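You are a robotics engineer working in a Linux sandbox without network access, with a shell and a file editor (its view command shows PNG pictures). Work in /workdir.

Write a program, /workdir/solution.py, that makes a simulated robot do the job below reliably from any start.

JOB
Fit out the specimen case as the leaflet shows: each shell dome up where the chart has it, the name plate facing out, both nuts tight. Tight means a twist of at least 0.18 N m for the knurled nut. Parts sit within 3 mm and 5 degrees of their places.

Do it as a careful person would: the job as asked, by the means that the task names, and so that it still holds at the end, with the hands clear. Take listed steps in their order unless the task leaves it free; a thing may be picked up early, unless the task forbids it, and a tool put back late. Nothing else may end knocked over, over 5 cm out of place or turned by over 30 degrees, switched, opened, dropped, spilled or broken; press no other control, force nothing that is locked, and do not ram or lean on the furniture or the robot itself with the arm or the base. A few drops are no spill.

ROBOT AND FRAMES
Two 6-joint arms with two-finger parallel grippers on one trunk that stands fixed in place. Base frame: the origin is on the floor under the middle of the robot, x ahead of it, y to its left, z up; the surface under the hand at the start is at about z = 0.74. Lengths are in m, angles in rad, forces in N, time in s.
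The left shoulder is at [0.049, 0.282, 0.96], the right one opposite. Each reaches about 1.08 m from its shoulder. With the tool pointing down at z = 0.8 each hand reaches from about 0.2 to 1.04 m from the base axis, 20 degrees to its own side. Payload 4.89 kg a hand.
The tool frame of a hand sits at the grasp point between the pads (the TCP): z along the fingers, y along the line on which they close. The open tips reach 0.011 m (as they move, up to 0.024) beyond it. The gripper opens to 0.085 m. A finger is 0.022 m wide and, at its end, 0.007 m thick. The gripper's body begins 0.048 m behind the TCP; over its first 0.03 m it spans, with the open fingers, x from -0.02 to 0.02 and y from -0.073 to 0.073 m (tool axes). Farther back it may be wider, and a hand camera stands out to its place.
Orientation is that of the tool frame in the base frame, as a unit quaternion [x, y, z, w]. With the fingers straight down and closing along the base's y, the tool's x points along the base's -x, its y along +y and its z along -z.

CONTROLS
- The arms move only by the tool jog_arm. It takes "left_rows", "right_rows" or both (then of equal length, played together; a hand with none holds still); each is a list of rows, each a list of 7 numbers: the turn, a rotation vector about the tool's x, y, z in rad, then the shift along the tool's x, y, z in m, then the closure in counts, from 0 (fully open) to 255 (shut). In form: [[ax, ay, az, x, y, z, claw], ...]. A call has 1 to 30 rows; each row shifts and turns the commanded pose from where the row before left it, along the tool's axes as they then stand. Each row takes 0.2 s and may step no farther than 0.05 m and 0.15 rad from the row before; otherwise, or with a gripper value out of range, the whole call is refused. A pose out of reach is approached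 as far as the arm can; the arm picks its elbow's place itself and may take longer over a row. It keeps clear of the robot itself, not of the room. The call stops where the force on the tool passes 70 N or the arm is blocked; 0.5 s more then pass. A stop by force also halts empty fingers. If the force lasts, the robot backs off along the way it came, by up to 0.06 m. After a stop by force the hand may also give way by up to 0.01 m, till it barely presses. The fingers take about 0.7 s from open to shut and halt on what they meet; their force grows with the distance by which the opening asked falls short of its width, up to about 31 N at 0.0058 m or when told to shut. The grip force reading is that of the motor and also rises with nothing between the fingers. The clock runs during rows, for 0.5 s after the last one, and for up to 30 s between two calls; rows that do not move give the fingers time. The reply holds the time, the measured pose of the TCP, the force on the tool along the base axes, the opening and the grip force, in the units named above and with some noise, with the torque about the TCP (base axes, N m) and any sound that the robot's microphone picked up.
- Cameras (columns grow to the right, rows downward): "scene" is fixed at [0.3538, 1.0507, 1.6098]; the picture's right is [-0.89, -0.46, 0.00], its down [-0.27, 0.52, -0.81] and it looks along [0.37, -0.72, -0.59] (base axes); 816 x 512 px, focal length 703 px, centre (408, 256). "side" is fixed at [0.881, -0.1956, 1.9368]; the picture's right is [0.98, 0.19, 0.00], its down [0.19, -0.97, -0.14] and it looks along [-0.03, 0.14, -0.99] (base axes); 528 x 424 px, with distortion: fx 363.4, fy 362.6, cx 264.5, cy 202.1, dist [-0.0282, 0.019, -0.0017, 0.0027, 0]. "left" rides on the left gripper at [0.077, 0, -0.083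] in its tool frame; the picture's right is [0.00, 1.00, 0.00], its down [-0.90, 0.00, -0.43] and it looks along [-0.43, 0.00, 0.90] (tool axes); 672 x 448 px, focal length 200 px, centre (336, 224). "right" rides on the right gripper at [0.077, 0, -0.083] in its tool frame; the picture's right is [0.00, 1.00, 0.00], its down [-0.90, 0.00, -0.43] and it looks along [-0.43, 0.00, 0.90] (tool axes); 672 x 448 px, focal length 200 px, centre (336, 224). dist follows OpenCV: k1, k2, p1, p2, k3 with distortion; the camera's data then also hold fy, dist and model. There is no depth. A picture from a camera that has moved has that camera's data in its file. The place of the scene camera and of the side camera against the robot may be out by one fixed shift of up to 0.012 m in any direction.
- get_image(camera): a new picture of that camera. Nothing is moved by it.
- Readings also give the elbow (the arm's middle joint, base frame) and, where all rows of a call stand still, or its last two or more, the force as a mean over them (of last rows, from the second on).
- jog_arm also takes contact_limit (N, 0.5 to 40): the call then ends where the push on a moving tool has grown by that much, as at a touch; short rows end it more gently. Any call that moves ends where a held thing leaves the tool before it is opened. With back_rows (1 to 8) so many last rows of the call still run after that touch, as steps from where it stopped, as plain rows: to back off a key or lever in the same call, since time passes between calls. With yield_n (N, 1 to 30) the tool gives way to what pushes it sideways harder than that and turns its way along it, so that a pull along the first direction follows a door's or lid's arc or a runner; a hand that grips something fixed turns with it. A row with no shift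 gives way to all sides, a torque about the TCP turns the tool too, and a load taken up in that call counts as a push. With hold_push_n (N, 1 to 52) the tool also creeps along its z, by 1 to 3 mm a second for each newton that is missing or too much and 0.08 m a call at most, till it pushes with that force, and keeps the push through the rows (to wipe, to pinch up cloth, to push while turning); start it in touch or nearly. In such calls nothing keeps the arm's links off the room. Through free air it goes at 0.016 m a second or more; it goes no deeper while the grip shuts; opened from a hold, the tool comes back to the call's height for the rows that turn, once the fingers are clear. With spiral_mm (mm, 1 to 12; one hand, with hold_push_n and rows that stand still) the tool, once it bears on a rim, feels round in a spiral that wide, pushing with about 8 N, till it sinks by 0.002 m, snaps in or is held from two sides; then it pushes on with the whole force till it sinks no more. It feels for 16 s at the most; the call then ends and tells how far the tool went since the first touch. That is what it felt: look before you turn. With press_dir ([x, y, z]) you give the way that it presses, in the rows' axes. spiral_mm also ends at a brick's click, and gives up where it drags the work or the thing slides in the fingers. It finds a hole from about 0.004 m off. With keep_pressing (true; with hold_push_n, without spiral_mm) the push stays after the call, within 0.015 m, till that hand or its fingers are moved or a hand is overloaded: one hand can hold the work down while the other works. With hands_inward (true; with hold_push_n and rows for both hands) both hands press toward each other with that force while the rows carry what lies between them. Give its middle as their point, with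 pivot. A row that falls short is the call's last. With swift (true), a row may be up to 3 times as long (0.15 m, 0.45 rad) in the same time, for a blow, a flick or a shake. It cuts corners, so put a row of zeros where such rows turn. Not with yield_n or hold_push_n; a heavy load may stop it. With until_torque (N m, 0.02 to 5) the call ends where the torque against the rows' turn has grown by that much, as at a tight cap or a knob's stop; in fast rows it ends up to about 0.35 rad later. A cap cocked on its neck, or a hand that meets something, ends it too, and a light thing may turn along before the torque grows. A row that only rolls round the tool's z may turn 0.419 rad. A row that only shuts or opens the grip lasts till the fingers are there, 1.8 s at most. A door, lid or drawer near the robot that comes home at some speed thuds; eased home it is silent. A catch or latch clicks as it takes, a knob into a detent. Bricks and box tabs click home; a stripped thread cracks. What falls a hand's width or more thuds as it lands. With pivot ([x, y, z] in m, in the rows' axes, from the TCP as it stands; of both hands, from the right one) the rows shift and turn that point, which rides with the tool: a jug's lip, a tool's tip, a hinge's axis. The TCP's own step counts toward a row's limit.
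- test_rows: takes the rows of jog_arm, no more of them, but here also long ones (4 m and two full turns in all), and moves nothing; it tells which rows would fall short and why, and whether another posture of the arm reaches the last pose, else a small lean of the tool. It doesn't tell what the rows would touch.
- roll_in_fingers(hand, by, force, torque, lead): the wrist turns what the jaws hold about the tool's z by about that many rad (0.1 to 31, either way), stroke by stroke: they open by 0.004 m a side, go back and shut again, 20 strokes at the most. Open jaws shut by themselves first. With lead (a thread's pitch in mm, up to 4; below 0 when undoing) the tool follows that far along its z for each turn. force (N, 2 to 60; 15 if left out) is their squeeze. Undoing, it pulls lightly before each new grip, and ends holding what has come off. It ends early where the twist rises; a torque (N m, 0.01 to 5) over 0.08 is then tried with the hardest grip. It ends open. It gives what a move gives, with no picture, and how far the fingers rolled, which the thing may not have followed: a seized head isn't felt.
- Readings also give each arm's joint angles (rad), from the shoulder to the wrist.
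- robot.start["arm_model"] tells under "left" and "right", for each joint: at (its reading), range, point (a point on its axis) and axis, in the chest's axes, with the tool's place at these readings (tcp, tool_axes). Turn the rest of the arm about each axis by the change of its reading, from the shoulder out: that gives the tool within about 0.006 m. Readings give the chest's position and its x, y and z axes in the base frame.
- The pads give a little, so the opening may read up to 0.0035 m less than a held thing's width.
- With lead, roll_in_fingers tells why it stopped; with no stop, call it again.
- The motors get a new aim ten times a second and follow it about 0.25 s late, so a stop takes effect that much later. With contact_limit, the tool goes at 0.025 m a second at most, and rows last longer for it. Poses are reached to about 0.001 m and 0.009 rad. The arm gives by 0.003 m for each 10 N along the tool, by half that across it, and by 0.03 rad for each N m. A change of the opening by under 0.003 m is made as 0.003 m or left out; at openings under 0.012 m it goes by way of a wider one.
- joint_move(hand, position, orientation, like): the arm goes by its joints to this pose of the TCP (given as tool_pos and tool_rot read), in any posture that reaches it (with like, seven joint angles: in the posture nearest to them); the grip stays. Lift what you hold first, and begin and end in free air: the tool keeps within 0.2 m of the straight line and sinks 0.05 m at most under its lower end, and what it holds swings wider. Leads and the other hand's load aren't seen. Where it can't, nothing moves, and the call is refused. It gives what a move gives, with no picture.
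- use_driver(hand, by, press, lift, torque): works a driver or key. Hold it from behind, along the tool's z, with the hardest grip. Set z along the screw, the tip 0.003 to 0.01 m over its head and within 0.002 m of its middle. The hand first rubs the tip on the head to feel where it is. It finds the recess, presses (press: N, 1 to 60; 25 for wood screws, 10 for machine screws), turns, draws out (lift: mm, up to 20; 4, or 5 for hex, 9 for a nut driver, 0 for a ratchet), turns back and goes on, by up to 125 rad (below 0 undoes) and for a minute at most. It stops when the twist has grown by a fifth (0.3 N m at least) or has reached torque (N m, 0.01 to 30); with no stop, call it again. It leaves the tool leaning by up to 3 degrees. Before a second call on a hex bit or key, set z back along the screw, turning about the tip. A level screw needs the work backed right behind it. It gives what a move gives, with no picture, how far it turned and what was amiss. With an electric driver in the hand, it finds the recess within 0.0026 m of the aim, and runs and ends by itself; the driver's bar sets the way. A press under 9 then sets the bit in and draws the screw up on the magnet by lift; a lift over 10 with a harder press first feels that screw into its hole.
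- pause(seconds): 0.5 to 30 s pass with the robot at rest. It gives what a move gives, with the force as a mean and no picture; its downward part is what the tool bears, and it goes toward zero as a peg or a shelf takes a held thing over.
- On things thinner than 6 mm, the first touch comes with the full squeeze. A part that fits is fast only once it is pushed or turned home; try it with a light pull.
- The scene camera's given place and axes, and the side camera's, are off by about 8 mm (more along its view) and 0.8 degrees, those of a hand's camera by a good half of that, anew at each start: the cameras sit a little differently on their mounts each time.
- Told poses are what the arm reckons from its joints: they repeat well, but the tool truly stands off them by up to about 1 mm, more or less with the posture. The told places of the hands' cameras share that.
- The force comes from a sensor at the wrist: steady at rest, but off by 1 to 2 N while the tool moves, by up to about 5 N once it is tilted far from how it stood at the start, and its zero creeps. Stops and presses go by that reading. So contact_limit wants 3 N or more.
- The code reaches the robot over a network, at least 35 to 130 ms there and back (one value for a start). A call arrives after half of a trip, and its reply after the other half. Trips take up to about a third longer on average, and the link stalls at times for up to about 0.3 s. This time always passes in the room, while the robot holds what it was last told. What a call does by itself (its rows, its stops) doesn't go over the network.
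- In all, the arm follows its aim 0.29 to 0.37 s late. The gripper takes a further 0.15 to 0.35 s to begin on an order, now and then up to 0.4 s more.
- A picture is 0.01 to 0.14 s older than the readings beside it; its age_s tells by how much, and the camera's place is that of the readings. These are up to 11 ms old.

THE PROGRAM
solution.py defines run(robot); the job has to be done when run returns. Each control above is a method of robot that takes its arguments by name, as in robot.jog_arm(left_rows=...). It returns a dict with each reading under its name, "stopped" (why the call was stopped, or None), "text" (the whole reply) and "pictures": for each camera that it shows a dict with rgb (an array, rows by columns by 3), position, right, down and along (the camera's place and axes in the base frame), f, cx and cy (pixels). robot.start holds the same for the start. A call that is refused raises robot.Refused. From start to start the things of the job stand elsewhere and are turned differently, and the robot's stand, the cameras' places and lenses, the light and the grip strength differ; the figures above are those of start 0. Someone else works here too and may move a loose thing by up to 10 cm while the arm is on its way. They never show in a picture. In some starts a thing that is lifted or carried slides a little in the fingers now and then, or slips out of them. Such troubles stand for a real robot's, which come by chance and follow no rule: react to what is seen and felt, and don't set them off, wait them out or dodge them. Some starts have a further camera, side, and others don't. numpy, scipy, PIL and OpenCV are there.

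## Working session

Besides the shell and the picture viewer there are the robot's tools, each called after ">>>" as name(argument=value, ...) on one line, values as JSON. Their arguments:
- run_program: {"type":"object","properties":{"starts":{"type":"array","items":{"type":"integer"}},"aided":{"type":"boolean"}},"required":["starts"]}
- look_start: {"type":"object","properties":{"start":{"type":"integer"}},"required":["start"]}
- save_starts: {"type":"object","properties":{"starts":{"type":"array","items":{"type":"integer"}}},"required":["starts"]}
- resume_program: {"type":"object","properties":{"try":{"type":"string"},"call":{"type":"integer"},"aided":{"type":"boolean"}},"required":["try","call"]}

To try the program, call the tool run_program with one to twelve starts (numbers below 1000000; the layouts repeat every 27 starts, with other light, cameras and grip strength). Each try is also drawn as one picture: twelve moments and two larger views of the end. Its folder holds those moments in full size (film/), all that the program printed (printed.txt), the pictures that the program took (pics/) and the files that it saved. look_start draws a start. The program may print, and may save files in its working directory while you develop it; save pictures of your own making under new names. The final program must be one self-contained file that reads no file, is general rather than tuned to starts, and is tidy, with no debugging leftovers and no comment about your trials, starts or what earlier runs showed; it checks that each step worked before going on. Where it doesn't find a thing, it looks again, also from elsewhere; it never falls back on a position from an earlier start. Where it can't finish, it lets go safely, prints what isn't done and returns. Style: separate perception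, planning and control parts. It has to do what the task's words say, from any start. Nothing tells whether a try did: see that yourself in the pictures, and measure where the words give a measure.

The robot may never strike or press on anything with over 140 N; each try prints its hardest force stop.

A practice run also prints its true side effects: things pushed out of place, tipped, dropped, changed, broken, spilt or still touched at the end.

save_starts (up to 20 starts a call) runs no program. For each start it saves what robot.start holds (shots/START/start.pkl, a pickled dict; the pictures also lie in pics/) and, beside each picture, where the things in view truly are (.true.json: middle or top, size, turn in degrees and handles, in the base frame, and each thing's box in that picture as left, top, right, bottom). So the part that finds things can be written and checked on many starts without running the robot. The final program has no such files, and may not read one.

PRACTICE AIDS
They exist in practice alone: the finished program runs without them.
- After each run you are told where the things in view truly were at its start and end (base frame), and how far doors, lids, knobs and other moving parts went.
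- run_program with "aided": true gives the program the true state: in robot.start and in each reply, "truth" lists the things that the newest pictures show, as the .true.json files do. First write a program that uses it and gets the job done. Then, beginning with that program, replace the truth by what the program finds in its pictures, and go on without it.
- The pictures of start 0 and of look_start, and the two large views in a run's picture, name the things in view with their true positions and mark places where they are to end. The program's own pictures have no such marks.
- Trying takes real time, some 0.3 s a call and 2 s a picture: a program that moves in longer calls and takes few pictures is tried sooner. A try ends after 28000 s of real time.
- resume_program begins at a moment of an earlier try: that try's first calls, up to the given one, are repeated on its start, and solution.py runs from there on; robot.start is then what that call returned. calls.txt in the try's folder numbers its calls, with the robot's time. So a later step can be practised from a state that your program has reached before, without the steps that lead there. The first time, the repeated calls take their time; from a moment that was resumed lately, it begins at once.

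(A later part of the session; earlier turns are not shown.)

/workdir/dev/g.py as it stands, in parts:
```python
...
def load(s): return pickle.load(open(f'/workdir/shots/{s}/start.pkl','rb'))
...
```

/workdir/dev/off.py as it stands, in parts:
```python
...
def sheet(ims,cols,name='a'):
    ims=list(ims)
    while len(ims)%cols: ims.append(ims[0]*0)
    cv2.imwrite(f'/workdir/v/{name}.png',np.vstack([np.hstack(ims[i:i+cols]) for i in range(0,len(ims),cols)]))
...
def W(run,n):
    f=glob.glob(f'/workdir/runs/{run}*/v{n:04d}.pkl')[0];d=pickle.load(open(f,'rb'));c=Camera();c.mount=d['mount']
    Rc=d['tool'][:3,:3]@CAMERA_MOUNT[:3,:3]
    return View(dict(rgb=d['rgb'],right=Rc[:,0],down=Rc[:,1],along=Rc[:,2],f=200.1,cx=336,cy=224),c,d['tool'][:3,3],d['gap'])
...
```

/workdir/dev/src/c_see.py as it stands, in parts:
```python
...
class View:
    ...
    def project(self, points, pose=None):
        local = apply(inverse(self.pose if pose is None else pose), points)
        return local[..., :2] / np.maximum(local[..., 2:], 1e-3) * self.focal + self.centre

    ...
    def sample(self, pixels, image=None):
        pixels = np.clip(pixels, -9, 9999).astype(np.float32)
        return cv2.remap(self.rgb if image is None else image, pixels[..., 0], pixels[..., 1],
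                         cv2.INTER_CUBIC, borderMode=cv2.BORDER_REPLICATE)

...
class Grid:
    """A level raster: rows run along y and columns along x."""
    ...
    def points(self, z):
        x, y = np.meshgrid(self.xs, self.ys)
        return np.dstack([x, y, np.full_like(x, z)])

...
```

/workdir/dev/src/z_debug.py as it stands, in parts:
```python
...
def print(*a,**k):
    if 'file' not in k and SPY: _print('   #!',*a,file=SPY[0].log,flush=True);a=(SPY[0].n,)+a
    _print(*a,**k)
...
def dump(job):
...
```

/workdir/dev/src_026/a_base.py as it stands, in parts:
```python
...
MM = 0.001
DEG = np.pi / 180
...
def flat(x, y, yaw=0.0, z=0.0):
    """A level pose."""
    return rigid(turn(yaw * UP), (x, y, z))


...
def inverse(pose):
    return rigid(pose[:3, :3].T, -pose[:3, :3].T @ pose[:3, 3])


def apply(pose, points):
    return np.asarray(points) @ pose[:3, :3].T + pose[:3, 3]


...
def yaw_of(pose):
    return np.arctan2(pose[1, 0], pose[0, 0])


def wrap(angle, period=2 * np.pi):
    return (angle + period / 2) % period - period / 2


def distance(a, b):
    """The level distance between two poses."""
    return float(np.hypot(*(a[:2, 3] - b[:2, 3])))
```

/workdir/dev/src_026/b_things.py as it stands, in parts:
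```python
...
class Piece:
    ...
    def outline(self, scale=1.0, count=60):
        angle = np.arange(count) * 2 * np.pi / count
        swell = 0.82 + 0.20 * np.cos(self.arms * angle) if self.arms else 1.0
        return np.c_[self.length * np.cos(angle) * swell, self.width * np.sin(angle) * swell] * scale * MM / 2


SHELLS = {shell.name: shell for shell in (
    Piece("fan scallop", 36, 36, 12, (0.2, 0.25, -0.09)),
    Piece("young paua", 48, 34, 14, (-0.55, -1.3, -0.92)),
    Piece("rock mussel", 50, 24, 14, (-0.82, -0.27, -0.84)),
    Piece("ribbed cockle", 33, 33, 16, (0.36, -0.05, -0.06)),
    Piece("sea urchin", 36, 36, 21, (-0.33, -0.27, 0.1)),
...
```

View /workdir/v/a.png

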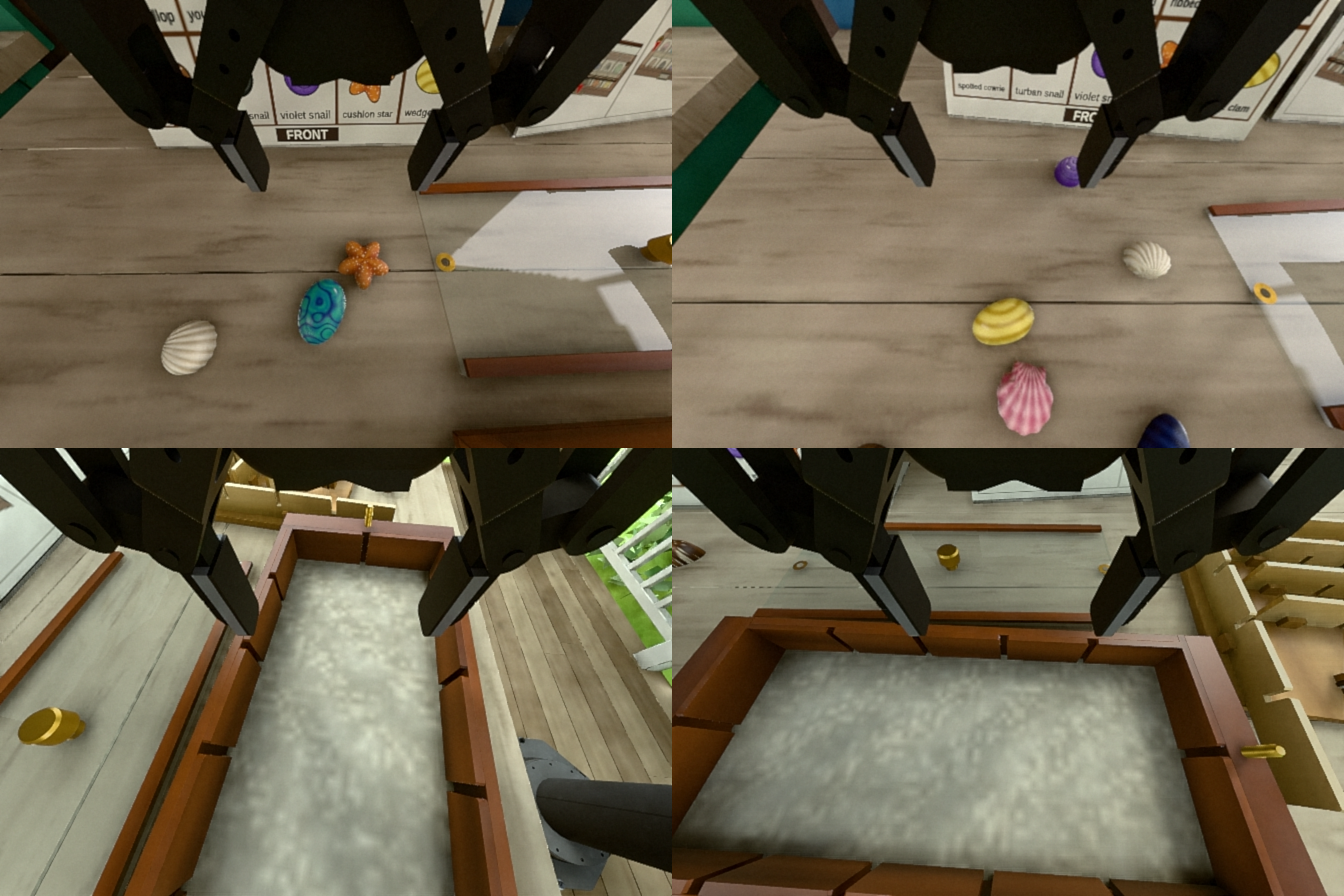

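```bash
cd /workdir/dev
cat > sh0.py <<'E'
# collects all sight views with truth -> shells.pkl
from off import *
import re
D=[]
for run in sorted(glob.glob('/workdir/runs/027*'))+sorted(glob.glob('/workdir/runs/029*')):
    n=None;seen=set()
    for l in open(run+'/log.txt'):
        if 'get_image' in l: n=int(l.split()[0])
        m=re.match(r'\s+# sight (.*?) 0\.\d+ \((\S+) (\S+) (\S+) yaw (\S+)\) (\S+) in case',l)
        if m and m[1] in SHELLS and n not in seen:
            seen.add(n);d=pickle.load(open(f'{run}/v{n:04d}.pkl','rb'))
            t=[t for t in d['truth'] or [] if t['name']==m[1]]
            got=flat(float(m[2])*MM,float(m[3])*MM,float(m[5])*DEG,float(m[4])*MM)
            T=flat(*t[0]['centre'][:2],t[0]['yaw']*DEG,got[2,3]) if t else None
            D.append(dict(run=run.split('/')[-1],n=n,name=m[1],got=got,true=T,score=float(m[6]),incase=got[2,3]>.745,tool=d['tool'],mount=d['mount']))
pickle.dump(D,open('shells.pkl','wb'))
for name in SHELLS:
    for ic in (False,True):
        E=[d for d in D if d['name']==name and d['incase']==ic and d['true'] is not None and distance(d['got'],d['true'])<.008 and np.linalg.norm((d['tool']@d['mount'])[:2,3]-d['true'][:2,3])<.02]
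        if not E: continue
        o=np.array([[*(inverse(d['true'])@d['got'])[:2,3]/MM,*(d['got']-d['true'])[:2,3]/MM,wrap(yaw_of(inverse(d['true'])@d['got']),np.pi*(.4 if 'star' in name else 1))/DEG] for d in E])
        print('%-15s %5s n=%2d own'%(name,'case' if ic else 'table',len(E)),np.round(o.mean(0)[:2],1),np.round(o.std(0)[:2],1),'base',np.round(o.mean(0)[2:4],1),'yaw %.1f +- %.1f'%(o[:,4].mean(),o[:,4].std()) if SHELLS[name].oblong or 'star' in name else '')
E
python3 sh0.py
cat > sh1.py <<'E'
from off import *
D=pickle.load(open('shells.pkl','rb'))
rows=[]
for name in SHELLS:
    ims=[]
    for ic in (False,True):
        E=[d for d in D if d['name']==name and d['incase']==ic and np.linalg.norm((d['tool']@d['mount'])[:2,3]-d['got'][:2,3])<.015]
        E=list({d['run']:d for d in E}.values())[:6]
        for d in E:
            T=d['true'] if d['true'] is not None else d['got'];v=W(d['run'],d['n'])
            g=Grid((-.03,-.03),(.03,.03),.06/112);P=apply(T,g.points(.004))[:112,:112]
            im=np.clip(v.sample(v.project(P)),0,255).astype(np.uint8)[::-1,:,::-1].copy()
            for p in SHELLS[name].outline(1,24): im[int(56-p[1]/g.step),int(56+p[0]/g.step)]=(255,255,255)
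            ims.append(im)
        while len(ims)%6: ims.append(np.zeros((112,112,3),np.uint8))
    rows+=ims
sheet(rows,12)
E
python3 sh1.py
```

```text
fan scallop     table n= 9 own [-0.   0.1] [0.5 0.6] base [0.1 0. ] 
fan scallop      case n=12 own [-0.2  0.1] [0.8 0.5] base [-0.2 -0.3] 
young paua      table n=10 own [0.1 0.4] [0.6 0.4] base [-0.1 -0.1] yaw -0.6 +- 1.9
young paua       case n=17 own [-0.1  0.4] [0.4 0.7] base [-0.2 -0.2] yaw -1.8 +- 1.7
rock mussel     table n=10 own [-0.1 -0.1] [0.4 0.7] base [ 0.  -0.3] yaw -0.2 +- 1.2
rock mussel      case n= 9 own [-0.2  0.2] [0.6 0.7] base [-0.2 -0.1] yaw 0.2 +- 1.6
ribbed cockle   table n= 8 own [-0.1  0.4] [0.3 0.4] base [0.  0.1] 
ribbed cockle    case n= 9 own [-0.2  0.4] [0.5 0.6] base [0.3 0.3] 
sea urchin      table n=10 own [0.1 0.4] [0.8 0.4] base [ 0.1 -0.4] 
sea urchin       case n=11 own [0.1 0. ] [0.7 0.6] base [ 0.2 -0.2] 
spotted cowrie  table n= 8 own [-0.  -0.1] [0.7 0.5] base [ 0.2 -0.1] yaw 0.3 +- 4.5
spotted cowrie   case n=33 own [-0.6  0.2] [1.6 0.8] base [-0.2  0.3] yaw -5.8 +- 14.0
turban snail    table n=12 own [-0.5 -0.1] [0.8 0.8] base [-0.3  0. ] 
turban snail     case n=29 own [-0.1  1.1] [2.3 1.8] base [ 0.2 -0.6] 
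violet snail    table n=10 own [-0.3  0.2] [0.5 0.6] base [-0.4 -0.3] 
violet snail     case n= 9 own [ 0.  -0.1] [0.6 0.5] base [-0.1 -0.3] 
cushion star    table n= 9 own [-1.8 -0. ] [0.6 0.4] base [0.2 0. ] yaw -0.4 +- 0.5
cushion star     case n=10 own [-1.5 -0. ] [0.6 0.5] base [-0.6  0.4] yaw 0.3 +- 0.8
```

View /workdir/v/a.png

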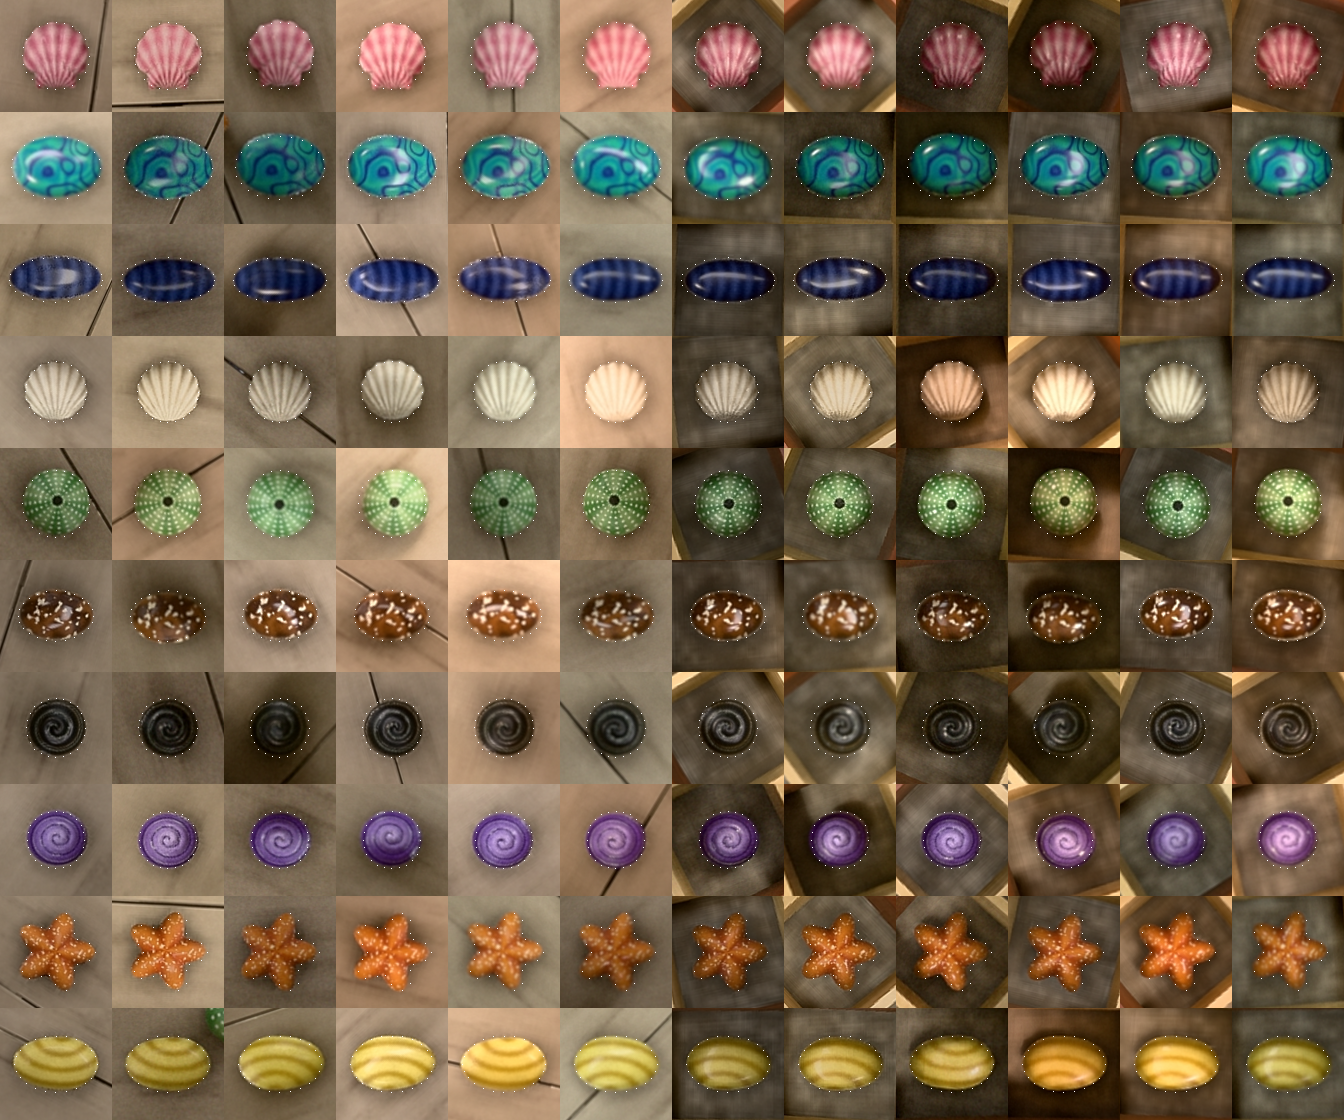

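```bash
cd /workdir/dev; wc -l src/*; cat src/a_base.py src/b_things.py
```

```text
   80 src/a_base.py
  169 src/b_things.py
  388 src/c_see.py
  110 src/d_shells.py
  235 src/e_plan.py
  141 src/f_ctl.py
  580 src/g_job.py
   89 src/z_debug.py
 1792 total
"""Fits out the specimen case: dividers, shells, name plate, lid and nuts.

Parts of this file: geometry, the things of the job, perception, planning, control, the job.
Lengths are in metres and poses are 4 x 4 matrices in the base frame unless said otherwise.
"""
from dataclasses import dataclass, field

import cv2
import numpy as np
from scipy import ndimage
from scipy.optimize import linear_sum_assignment
from scipy.spatial.transform import Rotation

# ======================================================================================
# Geometry
# ======================================================================================

MM = 0.001
DEG = np.pi / 180
TABLE = 0.74
UP = np.array([0.0, 0.0, 1.0])


def turn(vector):
    return Rotation.from_rotvec(vector).as_matrix()


def turn_vector(rotation):
    return Rotation.from_matrix(rotation).as_rotvec()


def rigid(rotation=np.eye(3), position=(0, 0, 0)):
    pose = np.eye(4)
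    pose[:3, :3], pose[:3, 3] = rotation, position
    return pose


def flat(x, y, yaw=0.0, z=0.0):
    """A level pose."""
    return rigid(turn(yaw * UP), (x, y, z))


def nudge(step):
    """The pose of a small step: three shifts, then three turns."""
    return rigid(turn(step[3:]), step[:3])


def inverse(pose):
    return rigid(pose[:3, :3].T, -pose[:3, :3].T @ pose[:3, 3])


def apply(pose, points):
    return np.asarray(points) @ pose[:3, :3].T + pose[:3, 3]


def shifted(pose, shift):
    return rigid(pose[:3, :3], pose[:3, 3] + shift)


def raised(pose, height):
    return shifted(pose, height * UP)


def at_height(pose, z):
    return raised(pose, z - pose[2, 3])


def yaw_of(pose):
    return np.arctan2(pose[1, 0], pose[0, 0])


def wrap(angle, period=2 * np.pi):
    return (angle + period / 2) % period - period / 2


def distance(a, b):
    """The level distance between two poses."""
    return float(np.hypot(*(a[:2, 3] - b[:2, 3])))


# ======================================================================================
# The things of the job. Each has its frame in the middle of its underside, x along it.
# ======================================================================================


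@dataclass
class Shape:
    """Sample points on the edges of a thing, and boxes that hide what is behind them."""
    points: np.ndarray
    tangents: np.ndarray
    boxes: np.ndarray


def line(start, end, spacing=5.0):
    start, end = np.array(start, float), np.array(end, float)
    length = np.linalg.norm(end - start)
    count = max(2, round(length / spacing))
    share = (np.arange(count)[:, None] + 0.5) / count
    return start + share * (end - start), np.tile((end - start) / length, (count, 1))


def ring(centre, radius, count):
    angle = np.arange(count) * 2 * np.pi / count
    cos, sin = np.cos(angle), np.sin(angle)
    return np.array(centre) + radius * np.c_[cos, sin, 0 * cos], np.c_[-sin, cos, 0 * cos]


def shape_from_mm(edges, boxes=()):
    return Shape(np.vstack([e[0] for e in edges]) * MM, np.vstack([e[1] for e in edges]),
                 np.array(boxes, float).reshape(-1, 2, 3) * MM)


def case_shape():
    """The front, which bears the holder of the name plate, is at -y."""
    edges = []
    for s in (1, -1):
        edges += [line((-184, s * 79.5, 38), (184, s * 79.5, 38), 7),
                  line((s * 184, -79.5, 38), (s * 184, 79.5, 38), 6)]
        for z in (38, 8):
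            edges += [line((x - 26, s * 68.5, z), (x + 26, s * 68.5, z), 8) for x in range(-130, 131, 65)]
            edges += [line((s * 160, y - 28, z), (s * 160, y + 28, z), 7) for y in (-35, 35)]
        for x in SHORT_SLOTS_MM:
            edges.append(line((x - 2, s * 73, 38), (x + 2, s * 73, 38)))
            for side in (x - 3, x + 3):
                edges += [line((side, s * 69.5, 38), (side, s * 72, 38)),
                          line((side, s * 68.5, 35), (side, s * 68.5, 11), 8)]
        edges.append(line((s * 164.5, -2, 38), (s * 164.5, 2, 38)))
        for side in (-3, 3):
            edges += [line((s * 161, side, 38), (s * 163.5, side, 38)),
                      line((s * 160, side, 35), (s * 160, side, 11), 8)]
    walls = [((-184, 68.5, 0), (184, 79.5, 38)), ((-184, -79.5, 0), (184, -68.5, 38)),
             ((160, -79.5, 0), (184, 79.5, 38)), ((-184, -79.5, 0), (-160, 79.5, 38))]
    return shape_from_mm(edges, walls)


def lid_shape():
    edges = [ring((0, 0, 24.5), 11, 24)]
    for s in (1, -1):
        edges += [line((-181.5, s * y, 7.9), (181.5, s * y, 7.9), 8) for y in (67.5, 77.5)]
        edges += [line((x, s * 68.5, 7.9), (x, s * 76.5, 7.9), 2) for x in (-181.5, 181.5)]
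        edges += [ring((s * 174, 0, 4.4), 7.8, 24), ring((s * 174, 0, 4.4), 3.5, 12)]
    rails = [((-181.5, 67.5, 0), (181.5, 77.5, 7.9)), ((-181.5, -77.5, 0), (181.5, -67.5, 7.9))]
    return shape_from_mm(edges, rails)


def strip_shape(length, thickness, height, notches=()):
    """A divider or the name plate, standing on its edge; its top face is what is looked for."""
    half, side = length / 2, thickness / 2
    ends = [-half] + [x + d for x in notches for d in (-3, 3)] + [half]
    edges = [line((x, -side + 0.8, height), (x, side - 0.8, height), 0.6) for x in ends]
    edges += [line((x, -side + 0.8, 0), (x, side - 0.8, 0), 1.2) for x in (-half, half)]
    for start, end in zip(ends[::2], ends[1::2]):
        edges += [line((start + 1, y, height), (end - 1, y, height), 3) for y in (-side, side)]
    return shape_from_mm(edges, [((-half, -side, 0), (half, side, height))])


def nut_shape():
    return shape_from_mm([ring((0, 0, 15.5), 11.7, 32), ring((0, 0, 15.5), 3, 16)])


SHORT_SLOTS_MM = (-97.5, -32.5, 32.5, 97.5)
CASE, LID, NUT = case_shape(), lid_shape(), nut_shape()
LONG_DIVIDER = strip_shape(328, 5, 26, SHORT_SLOTS_MM)
SHORT_DIVIDER = strip_shape(145, 5, 26)
PLATE = strip_shape(60, 4, 28)

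CELL_HALF = np.array([30, 33]) * MM
CASE_FLOOR, CASE_TOP, STUD_TOP = 8 * MM, 38 * MM, 54 * MM
GLASS_TOP, RACK_TOP, KNOB_MIDDLE = 4 * MM, 8 * MM, np.array([0, 0, 17 * MM])
DIVIDER_HEIGHT, PLATE_HEIGHT, NUT_HEIGHT = 26 * MM, 28 * MM, 15.5 * MM

# How the parts stand in their rack, whose x runs along the long divider. The plate's text faces its -y.
RACK_LONG = flat(0, 0, 0, 8 * MM)
RACK_SHORTS = [flat(x * MM, -106 * MM, -90 * DEG, 8 * MM) for x in (-6.5, 35.5, 77.5, 119.5)]
RACK_PLATE = flat(-70.5 * MM, -105 * MM, -90 * DEG, 8 * MM)

# Where the parts belong, in the frame of the case.
SEAT_LONG = flat(0, 0, 0, CASE_FLOOR)
SEAT_SHORTS = [flat(x * MM, 0, 90 * DEG, CASE_FLOOR) for x in SHORT_SLOTS_MM]
SEAT_PLATE = flat(0, -82 * MM, 0, 8 * MM)
SEAT_LID = flat(0, 0, 0, CASE_TOP)
SEAT_NUTS = [flat(x * MM, 0, 0, CASE_TOP + 4.4 * MM) for x in (174, -174)]


@dataclass(frozen=True)
class Piece:
    """A small loose thing. Sizes in mm; the colour is lightness, redness and yellowness against the table."""
    name: str
    length: float
    width: float
    height: float
    colour: tuple
    arms: int = 0

    @property
    def oblong(self):
        return self.length > 1.2 * self.width

    @property
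    def bulk(self):
        return solid(-self.length / 2, self.length / 2, -self.width / 2, self.width / 2, self.height)

    def outline(self, scale=1.0, count=60):
        angle = np.arange(count) * 2 * np.pi / count
        swell = 0.82 + 0.20 * np.cos(self.arms * angle) if self.arms else 1.0
        return np.c_[self.length * np.cos(angle) * swell, self.width * np.sin(angle) * swell] * scale * MM / 2


SHELLS = {shell.name: shell for shell in (
    Piece("fan scallop", 36, 36, 12, (0.2, 0.25, -0.09)),
    Piece("young paua", 48, 34, 14, (-0.55, -1.3, -0.92)),
    Piece("rock mussel", 50, 24, 14, (-0.82, -0.27, -0.84)),
    Piece("ribbed cockle", 33, 33, 16, (0.36, -0.05, -0.06)),
    Piece("sea urchin", 36, 36, 21, (-0.33, -0.27, 0.1)),
    Piece("spotted cowrie", 40, 27, 19, (-0.7, 0.21, 0.38)),
    Piece("turban snail", 32, 32, 24, (-1.25, -0.06, -0.02)),
    Piece("violet snail", 31, 31, 21, (-0.42, 0.27, -0.64)),
    Piece("cushion star", 42, 42, 12, (-0.38, 0.42, 0.8), arms=5),
    Piece("wedge clam", 44, 30, 14, (0.0, -0.02, 0.62)))}

NUTS = [Piece(f"{which} nut", 26, 26, 15.5, (-0.3, 0.35, 1.2)) for which in ("first", "second")]

# The chart, as seen from the front of the case: back row, then front row.
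CHART = (("fan scallop", "young paua", "rock mussel", "ribbed cockle", "sea urchin"),
         ("spotted cowrie", "turban snail", "violet snail", "cushion star", "wedge clam"))


def cell_seat(name):
    """Where a shell belongs in the case. As in the leaflet, only the mussel lies along the case."""
    row = 0 if name in CHART[0] else 1
    across = SHELLS[name].oblong and name != "rock mussel"
    return flat((CHART[row].index(name) - 2) * 65 * MM, (35.5 - 71 * row) * MM, 90 * DEG * across, CASE_FLOOR)


def nearest_cell(pose):
    """The middle of the cell in which a pose lies; both are in the frame of the case."""
    return min((cell_seat(name) for name in SHELLS), key=lambda seat: distance(seat, pose))


def solid(x0, x1, y0, y1, height):
    """A plain block, in mm: the room that a thing takes up."""
    return Shape(np.zeros((0, 3)), np.zeros((0, 3)), np.array([[(x0, y0, 0), (x1, y1, height)]]) * MM)


CASE_BULK = solid(-184, 184, -86, 86, 38)
LID_BULK = solid(-182, 182, -78, 78, 25)
RACK_BULK = solid(-100, 150, -180, 25, 12)
```

```bash
cd /workdir/dev; cat src/c_see.py
```

```text
# ======================================================================================
# Perception
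# ======================================================================================

CAMERA_AXES = np.array([[0, 1, 0], [-0.9026, 0, -0.4304], [-0.4304, 0, 0.9026]]).T
CAMERA_MOUNT = rigid(Rotation.from_matrix(CAMERA_AXES).as_matrix(), (0.0769, 0, -0.0832))

FINGER_HALF_WIDTH = 11 * MM

# Standard deviations that tell a fit what may change: three shifts, then three turns.
ON_TABLE = np.array([0.02, 0.02, 0, 0, 0, 0.1])
ROUND_ON_TABLE = np.array([0.02, 0.02, 0, 0, 0, 0])
MOUNT_ERROR = np.array([0.005, 0.005, 0.005, 0.012, 0.012, 0.012])


def tip_reach(gap):
    """How far the fingertips stand beyond the TCP at an opening."""
    return np.interp(gap / MM, (0, 18, 28, 45, 65, 85), (23.7, 24.1, 23.3, 21.7, 17.4, 10.5)) * MM


class Camera:
    """A hand camera: its pose in the tool frame, which calibration corrects."""

    def __init__(self):
        self.mount = CAMERA_MOUNT.copy()


class View:
    """One picture of a hand camera, with the pose of the tool that took it."""

    def __init__(self, picture, camera, tcp, gap):
        axes = Rotation.from_matrix(np.array([picture[k] for k in ("right", "down", "along")]).T)
        self.tool = rigid(axes.as_matrix() @ CAMERA_MOUNT[:3, :3].T, tcp)
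        self.camera = camera
        self.rgb = np.asarray(picture["rgb"], np.float32)
        self.focal, self.centre = picture["f"], np.array([picture["cx"], picture["cy"]])
        self.clear = self._clear_of_gripper(gap)

    @property
    def pose(self):
        return self.tool @ self.camera.mount

    def project(self, points, pose=None):
        local = apply(inverse(self.pose if pose is None else pose), points)
        return local[..., :2] / np.maximum(local[..., 2:], 1e-3) * self.focal + self.centre

    def sees(self, pixels):
        size = np.array(self.clear.shape[::-1]) - 1
        column, row = np.moveaxis(np.clip(np.round(pixels), 0, size).astype(int), -1, 0)
        return self.clear[row, column]

    def sample(self, pixels, image=None):
        pixels = np.clip(pixels, -9, 9999).astype(np.float32)
        return cv2.remap(self.rgb if image is None else image, pixels[..., 0], pixels[..., 1],
                         cv2.INTER_CUBIC, borderMode=cv2.BORDER_REPLICATE)

    def _clear_of_gripper(self, gap):
        """The pixels that show the room: the gripper is what is black and joins the lower border."""
        dark = cv2.blur(self.rgb.max(axis=2), (3, 3)) < 48
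        tip_row = self.project((FINGER_HALF_WIDTH, 0, tip_reach(gap)), self.camera.mount)[1]
        dark[:int(tip_row)] = False
        labels, _ = ndimage.label(ndimage.binary_opening(dark, np.ones((3, 3))))
        hidden = np.isin(labels, labels[-3][labels[-3] > 0]).astype(np.uint8)
        for side in (1, -1):
            corners = [(x, side * (gap / 2 + y), tip_reach(gap) - z)
                       for x in (-0.0115, 0.0115) for y in (-0.001, 0.009) for z in (0, 0.045)]
            outline = cv2.convexHull(self.project(corners, self.camera.mount).astype(np.int32))
            cv2.fillConvexPoly(hidden, outline, 1)
        clear = cv2.dilate(hidden, np.ones((9, 9))) == 0
        clear[:4], clear[-4:], clear[:, :4], clear[:, -4:] = False, False, False, False
        return clear

    def table_colour(self):
        """The commonest colour on the table, as logarithms."""
        grid = Grid((0.62, -0.62), (1.02, 0.62), 8 * MM)
        pixels = self.project(grid.points(TABLE))
        colours = np.log(np.maximum(self.sample(pixels)[self.sees(pixels)], 0) + 8)
        colour = np.median(colours, axis=0)
        for _ in range(3):
            tint = colours - colour
            off = np.ptp(tint, axis=1) + 0.3 * abs(tint.mean(axis=1))
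            colour = np.median(colours[off <= np.quantile(off, 0.4)], axis=0)
        return colour


class Grid:
    """A level raster: rows run along y and columns along x."""

    def __init__(self, low, high, step):
        self.low, self.step = np.array(low, float), step
        self.xs, self.ys = (np.arange(a, b, step) for a, b in zip(low, high))

    @classmethod
    def around(cls, pose, half, step):
        return cls(pose[:2, 3] - half, pose[:2, 3] + half + step / 2, step)

    def points(self, z):
        x, y = np.meshgrid(self.xs, self.ys)
        return np.dstack([x, y, np.full_like(x, z)])

    def place(self, row, column):
        return self.low + self.step * np.array([column, row])


def top_down(view, grid, z):
    """The picture laid on a level plane: colours as logarithms against the table's, and where it is valid."""
    pixels = view.project(grid.points(z))
    colours = np.log(np.maximum(view.sample(pixels), 0) + 8) - view.table_colour()
    return colours.astype(np.float32), view.sees(pixels)


def redness(colours):
    return colours[..., 0] - colours[..., 1]


def yellowness(colours):
    return (colours[..., 0] + colours[..., 1]) / 2 - colours[..., 2]


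def edge_field(colours, valid):
    """Edges as complex numbers: twice their direction as the angle, and a strength that saturates."""
    smooth = cv2.GaussianBlur(colours, (0, 0), 0.7)
    slope = cv2.Sobel(smooth, -1, 1, 0) + 1j * cv2.Sobel(smooth, -1, 0, 1)
    doubled = -(slope ** 2).sum(axis=2)
    return doubled / (abs(doubled) + 0.25) * ndimage.binary_erosion(valid, iterations=2)


# ---- Finding things roughly: a pattern of edges and colour is slid over the top-down picture.


@dataclass
class Pattern:
    height: float
    edges: list
    tint: object
    tinted: list
    plain: list


def box_points(x0, x1, y0, y1):
    x, y = np.meshgrid(np.arange(x0, x1 + 0.1, 2.0), np.arange(y0, y1 + 0.1, 2.0))
    return np.c_[x.ravel(), y.ravel()] * MM


def top_edges(shape, pose, height):
    points = apply(pose, shape.points)
    on_top = (abs(points[:, 2] - height) < 4 * MM) & (abs(shape.tangents[:, 2]) < 0.5)
    return np.c_[points[on_top, :2], (shape.tangents @ pose[:3, :3].T)[on_top, :2]]


CASE_PATTERN = Pattern(
    CASE_TOP, [top_edges(CASE, np.eye(4), CASE_TOP)], redness,
    [box_points(-182, 182, y, y + 8) for y in (-78, 70)] + [box_points(x, x + 20, -70, 70) for x in (-182, 162)],
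    [box_points(-120, 120, -30, 30)])
LID_PATTERN = Pattern(
    8 * MM, [top_edges(LID, np.eye(4), 8 * MM)], redness,
    [box_points(-180, 180, y, y + 6) for y in (-75.5, 69.5)],
    [box_points(-180, 180, y, y + 4) for y in (-88, -61, 57, 84)]
    + [box_points(x, x + 20, y, y + 6) for x in (-206, 186) for y in (-75.5, 69.5)])
RACK_PATTERN = Pattern(
    34 * MM, [top_edges(LONG_DIVIDER, RACK_LONG, 34 * MM)]
    + [top_edges(SHORT_DIVIDER, pose, 34 * MM) for pose in RACK_SHORTS], yellowness,
    [box_points(-160, 160, -2, 2), box_points(-70, 110, -150, -20)],
    [box_points(-170, -130, -170, -50), box_points(-100, 130, -240, -205)])


def stamp(points, weights, yaw, step):
    """Weighted points, turned by the yaw, as a kernel."""
    cells = points @ turn(yaw * UP)[:2, :2].T / step
    half = int(abs(cells).max()) + 3
    kernel = np.zeros((2 * half + 1, 2 * half + 1), np.float32)
    column, row = (np.round(cells).astype(int) + half).T
    np.add.at(kernel, (row, column), weights)
    return cv2.GaussianBlur(kernel, (0, 0), 0.8)


def slide_pattern(pattern, views, grid, yaws, blank=(), ground=TABLE):
    """The pose in which the pattern matches best, and how well (about 1 for a clear match)."""
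    edges, tint, count = 0, 0, 1e-6
    for view in views:
        colours, valid = top_down(view, grid, ground + pattern.height)
        points = grid.points(ground + pattern.height).reshape(-1, 3)
        valid &= ~hidden_behind(points, view.pose[:3, 3], blank, -3 * MM).reshape(valid.shape)
        edges = edges + edge_field(colours, valid)
        tint = tint + np.clip(pattern.tint(colours) / 0.3, 0, 1) * valid
        count = count + valid
    layers = [(layer / count).astype(np.float32) for layer in (edges.real, edges.imag, tint)]
    outline, tinted, plain = (np.vstack(part) for part in (pattern.edges, pattern.tinted, pattern.plain))
    patches = np.vstack([tinted, plain])
    signs = np.r_[np.full(len(tinted), 1 / len(tinted)), np.full(len(plain), -1 / len(plain))]
    best = (-np.inf, None)
    for yaw in yaws:
        doubled = 2 * (np.arctan2(outline[:, 3], outline[:, 2]) + yaw)
        kernels = [stamp(outline[:, :2], part(doubled) / len(outline), yaw, grid.step) for part in (np.cos, np.sin)]
        kernels.append(stamp(patches, 0.5 * signs, yaw, grid.step))
        score = sum(cv2.filter2D(layer, -1, kernel, borderType=cv2.BORDER_CONSTANT)
                    for layer, kernel in zip(layers, kernels))
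        cell = np.unravel_index(score.argmax(), score.shape)
        if score[cell] > best[0]:
            best = (float(score[cell]), flat(*grid.place(*cell), yaw, ground))
    return best[1], best[0]


def find_pattern(pattern, views, yaw, blank=()):
    """Searches the whole table for a thing that is turned by about that yaw."""
    table = Grid((0.5, -0.8), (1.15, 0.6), 4 * MM)
    pose, _ = slide_pattern(pattern, views, table, yaw + np.arange(-36, 37, 2) * DEG, blank)
    near = Grid.around(pose, 0.27, 1.5 * MM)
    return slide_pattern(pattern, views, near, yaw_of(pose) + np.arange(-2, 2.1, 0.5) * DEG, blank)


# ---- Finding things exactly: their edges are fitted to the edges in the pictures.


@dataclass(eq=False)
class Body:
    """A shape at a pose; `freedom` holds how far a fit may move it, in its own frame."""
    shape: Shape
    pose: np.ndarray
    freedom: np.ndarray = field(default_factory=lambda: np.zeros(6))
    support: float = 0.0
    seen: int = 0


def hidden_behind(points, eye, bodies, inset=0.4 * MM):
    hidden = np.zeros(len(points), bool)
    for body in bodies:
        local = apply(inverse(body.pose), points)
        ray = apply(inverse(body.pose), eye) - local + 1e-12
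        for low, high in body.shape.boxes:
            first, second = (low + inset - local) / ray, (high - inset - local) / ray
            enter, leave = np.minimum(first, second).max(axis=1), np.maximum(first, second).min(axis=1)
            hidden |= (enter < leave) & (leave > 0) & (enter < 1)
    return hidden


def measure_edges(view, body, bodies, reach):
    """For each visible edge point: its index, the edge found across it, the normal and a weight."""
    points = apply(body.pose, body.shape.points)
    pixels = view.project(points)
    along = view.project(points + body.shape.tangents @ body.pose[:3, :3].T * 1e-4) - pixels
    along /= np.linalg.norm(along, axis=1, keepdims=True) + 1e-12
    index = np.flatnonzero(view.sees(pixels) & ~hidden_behind(points, view.pose[:3, 3], bodies))
    if not len(index):
        return index, np.zeros((0, 2)), np.zeros((0, 2)), np.zeros(0)
    pixels, along = pixels[index], along[index]
    normal = np.c_[-along[:, 1], along[:, 0]]
    offsets = np.arange(-reach - 1, reach + 1.01, 0.25)
    profile = sum(view.sample(pixels[:, None] + offsets[:, None] * normal[:, None] + k * along[:, None])
                  for k in (-1, 0, 1)) / 3
    change = profile[:, 6:] - profile[:, :-6]
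    strength, offsets = np.linalg.norm(change, axis=2), offsets[4:-4]
    before, middle, after = strength[:, :-2], strength[:, 1:-1], strength[:, 2:]
    merit = np.sqrt(middle) * (middle >= before) * (middle > after) * np.exp(-0.5 * (offsets / reach) ** 2)
    pick = (np.arange(len(index)), merit.argmax(axis=1))
    before, middle, after = before[pick], middle[pick], after[pick]
    offset = offsets[pick[1]] + 0.125 * (before - after) / np.minimum(before - 2 * middle + after, -1e-6)
    weight = np.clip(middle / 50, 0, 1) * (middle > 8) * (merit[pick] > 0)
    brighter = np.where(change[:, 1:-1][pick].sum(axis=1) > 0, 1, -1)
    return index, pixels + np.clip(offset, -reach, reach)[:, None] * normal, normal * brighter[:, None], weight


def solve_robustly(misfit, weights, size, scale):
    """Gauss-Newton with a Cauchy loss; the unknowns are scaled so that each has a prior of 0 +- 1."""
    unknowns = np.zeros(size)
    for _ in range(2):
        errors = misfit(unknowns)
        slopes = np.column_stack([(misfit(unknowns + 1e-3 * unit) - errors) / 1e-3 for unit in np.eye(size)])
        step = np.zeros(size)
        for _ in range(8):
            trust = weights / (1 + ((errors + slopes @ step) / scale) ** 2) / 0.5 ** 2
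            step = -np.linalg.solve(slopes.T * trust @ slopes + np.eye(size), slopes.T * trust @ errors + unknowns)
        unknowns = unknowns + step
    return unknowns


def fit(bodies, views, reaches=(4, 2.5, 1.5, 1.5), remount=False):
    """Moves the free bodies (and, with remount, the views' camera) until their edges match the pictures."""
    free = [body for body in bodies if body.freedom.any()]
    scales = np.concatenate([body.freedom for body in free] + [MOUNT_ERROR * remount, [0.2]])
    used = np.flatnonzero(scales)

    def unpack(unknowns):
        steps = np.zeros(len(scales))
        steps[used] = unknowns * scales[used]
        poses = [body.pose @ nudge(steps[6 * k:6 * k + 6]) for k, body in enumerate(free)]
        return poses, nudge(steps[-7:-1]), steps[-1]

    for reach in reaches:
        found = [(k, view, *measure_edges(view, body, bodies, reach)) for k, body in enumerate(free) for view in views]

        def misfits(unknowns):
            poses, correction, bloom = unpack(unknowns)
            return [((view.project(apply(poses[k], free[k].shape.points[index]), view.pose @ correction) - edge)
                     * normal).sum(axis=1) + bloom for k, view, index, edge, normal, _ in found]

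        weights = np.concatenate([entry[-1] for entry in found])
        unknowns = solve_robustly(lambda u: np.concatenate(misfits(u)), weights, len(used), reach / 4)
        errors = misfits(unknowns)
        poses, correction, _ = unpack(unknowns)
        for k, body in enumerate(free):
            matched = np.concatenate([(abs(error) < 0.7) & (entry[-1] > 0)
                                      for error, entry in zip(errors, found) if entry[0] == k])
            body.pose, body.seen, body.support = poses[k], len(matched), matched.sum() / max(len(matched), 1)
        if remount:
            views[0].camera.mount = views[0].camera.mount @ correction


def hunt(body, view, steps, centre):
    """Fits a body that may have slid: the likeliest of the steps, about that centre in its own frame, are tried."""
    edges = edge_field(np.log(view.rgb + 8), view.clear)
    edges = cv2.GaussianBlur(np.dstack([edges.real, edges.imag]).astype(np.float32), (0, 0), 1.2)
    points = apply(body.pose, body.shape.points)
    along = view.project(points + body.shape.tangents @ body.pose[:3, :3].T * 1e-4) - view.project(points)
    doubled = 2 * np.arctan2(along[:, 1], along[:, 0])
    turns = Rotation.from_rotvec(steps[:, 3:]).as_matrix()
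    moved = (body.shape.points - centre) @ turns.transpose(0, 2, 1) + centre + steps[:, None, :3]
    pixels = view.project(apply(body.pose, moved))
    merit = (view.sample(pixels, edges) * np.c_[np.cos(doubled), np.sin(doubled)]).sum(axis=(1, 2))
    pivot, trials = rigid(position=centre), [Body(body.shape, body.pose, body.freedom)]
    for _ in range(8):
        best = merit.argmax()
        trials.append(Body(body.shape, body.pose @ pivot @ nudge(steps[best]) @ inverse(pivot), body.freedom))
        merit[np.median(abs(pixels - pixels[best]).sum(axis=2), axis=1) < 2] = -np.inf
    for trial in trials:
        fit([trial], [view], (4, 2.5, 1.5, 1.5))
    best = max(trials, key=lambda trial: trial.support)
    body.pose, body.support, body.seen = best.pose, best.support, best.seen


def steps_within(spans, counts):
    """All steps on a raster: three shifts and three turns, each to either side by its span."""
    axes = [np.linspace(-span, span, count) if count > 1 else [0] for span, count in zip(spans, counts)]
    return np.stack(np.meshgrid(*axes), axis=-1).reshape(-1, 6)


def end_shift(view, strip, start, limit):
    """How far along its length a strip lies from its pose, by where its top face, lit or shaded, should start."""
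    top, step = strip.shape.boxes[0, 1, 2], 0.1 * MM
    along = np.arange(-limit - 30 * step, limit + 60 * step, step)
    points = np.stack([np.c_[start + along, np.full((len(along), 2), (y, top))] for y in (-MM, 0, MM)])
    colours = view.sample(view.project(apply(strip.pose, points))).mean(axis=0)
    for k in range(len(along) - 60, 30, -1):
        face, near = colours[k + 25:k + 55].mean(axis=0), colours[k - 10:k + 25]
        shade = np.clip(near @ face / (face @ face), 0.8, 1.1)
        foreign = np.linalg.norm(near - shade[:, None] * face, axis=1)
        if foreign[10] > 0.08 * np.linalg.norm(face):
            return along[k - 10 + np.flatnonzero(foreign > foreign.max() / 2)[-1]]
    return None


def case_in_one_view(view, rough):
    """The case as a camera that is not calibrated shows it, or None."""
    near, yaws = Grid.around(rough, 0.25, 2 * MM), yaw_of(rough) + np.arange(-3, 3.1, 1) * DEG
    best = None
    for lift in (0, -5, 5, -10, 10):
        pose, _ = slide_pattern(CASE_PATTERN, [view], near, yaws, ground=TABLE + lift * MM)
        case = Body(CASE, pose, np.array([0.01, 0.01, 0.005, 0.015, 0.015, 0.03]))
        fit([case], [view], (5, 4, 3, 2, 1.5))
        if distance(case.pose, rough) < 0.05 and case.support > (best.support if best else 0.78):
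            best = case
        if best and best.support > 0.85:
            break
    return best


def calibrate(views, rough):
    """Corrects the views' camera against the case, whose rough pose is given. Returns the fitted case."""
    camera, case, targets = views[0].camera, Body(CASE, rough, ON_TABLE), {}

    def misfit(unknowns):
        pose, mount = rough @ nudge(unknowns[:6] * ON_TABLE), CAMERA_MOUNT @ nudge(unknowns[6:] * MOUNT_ERROR)
        return np.concatenate([(view.project(apply(pose, points), view.tool @ mount) - pixels).ravel()
                               for view, (points, pixels) in targets.items()])

    for view in views + views:
        alone = view not in targets and case_in_one_view(view, case.pose)
        if alone:
            pixels = view.project(apply(alone.pose, CASE.points))
            targets[view] = CASE.points[view.sees(pixels)], pixels[view.sees(pixels)]
            unknowns = solve_robustly(misfit, 0.01, 12, 3.0)
            case.pose = rough @ nudge(unknowns[:6] * ON_TABLE)
            camera.mount = CAMERA_MOUNT @ nudge(unknowns[6:] * MOUNT_ERROR)
    if len(targets) >= 3:
        fit([case], views, (3, 2, 1.5, 1.5), remount=True)
    return case
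```

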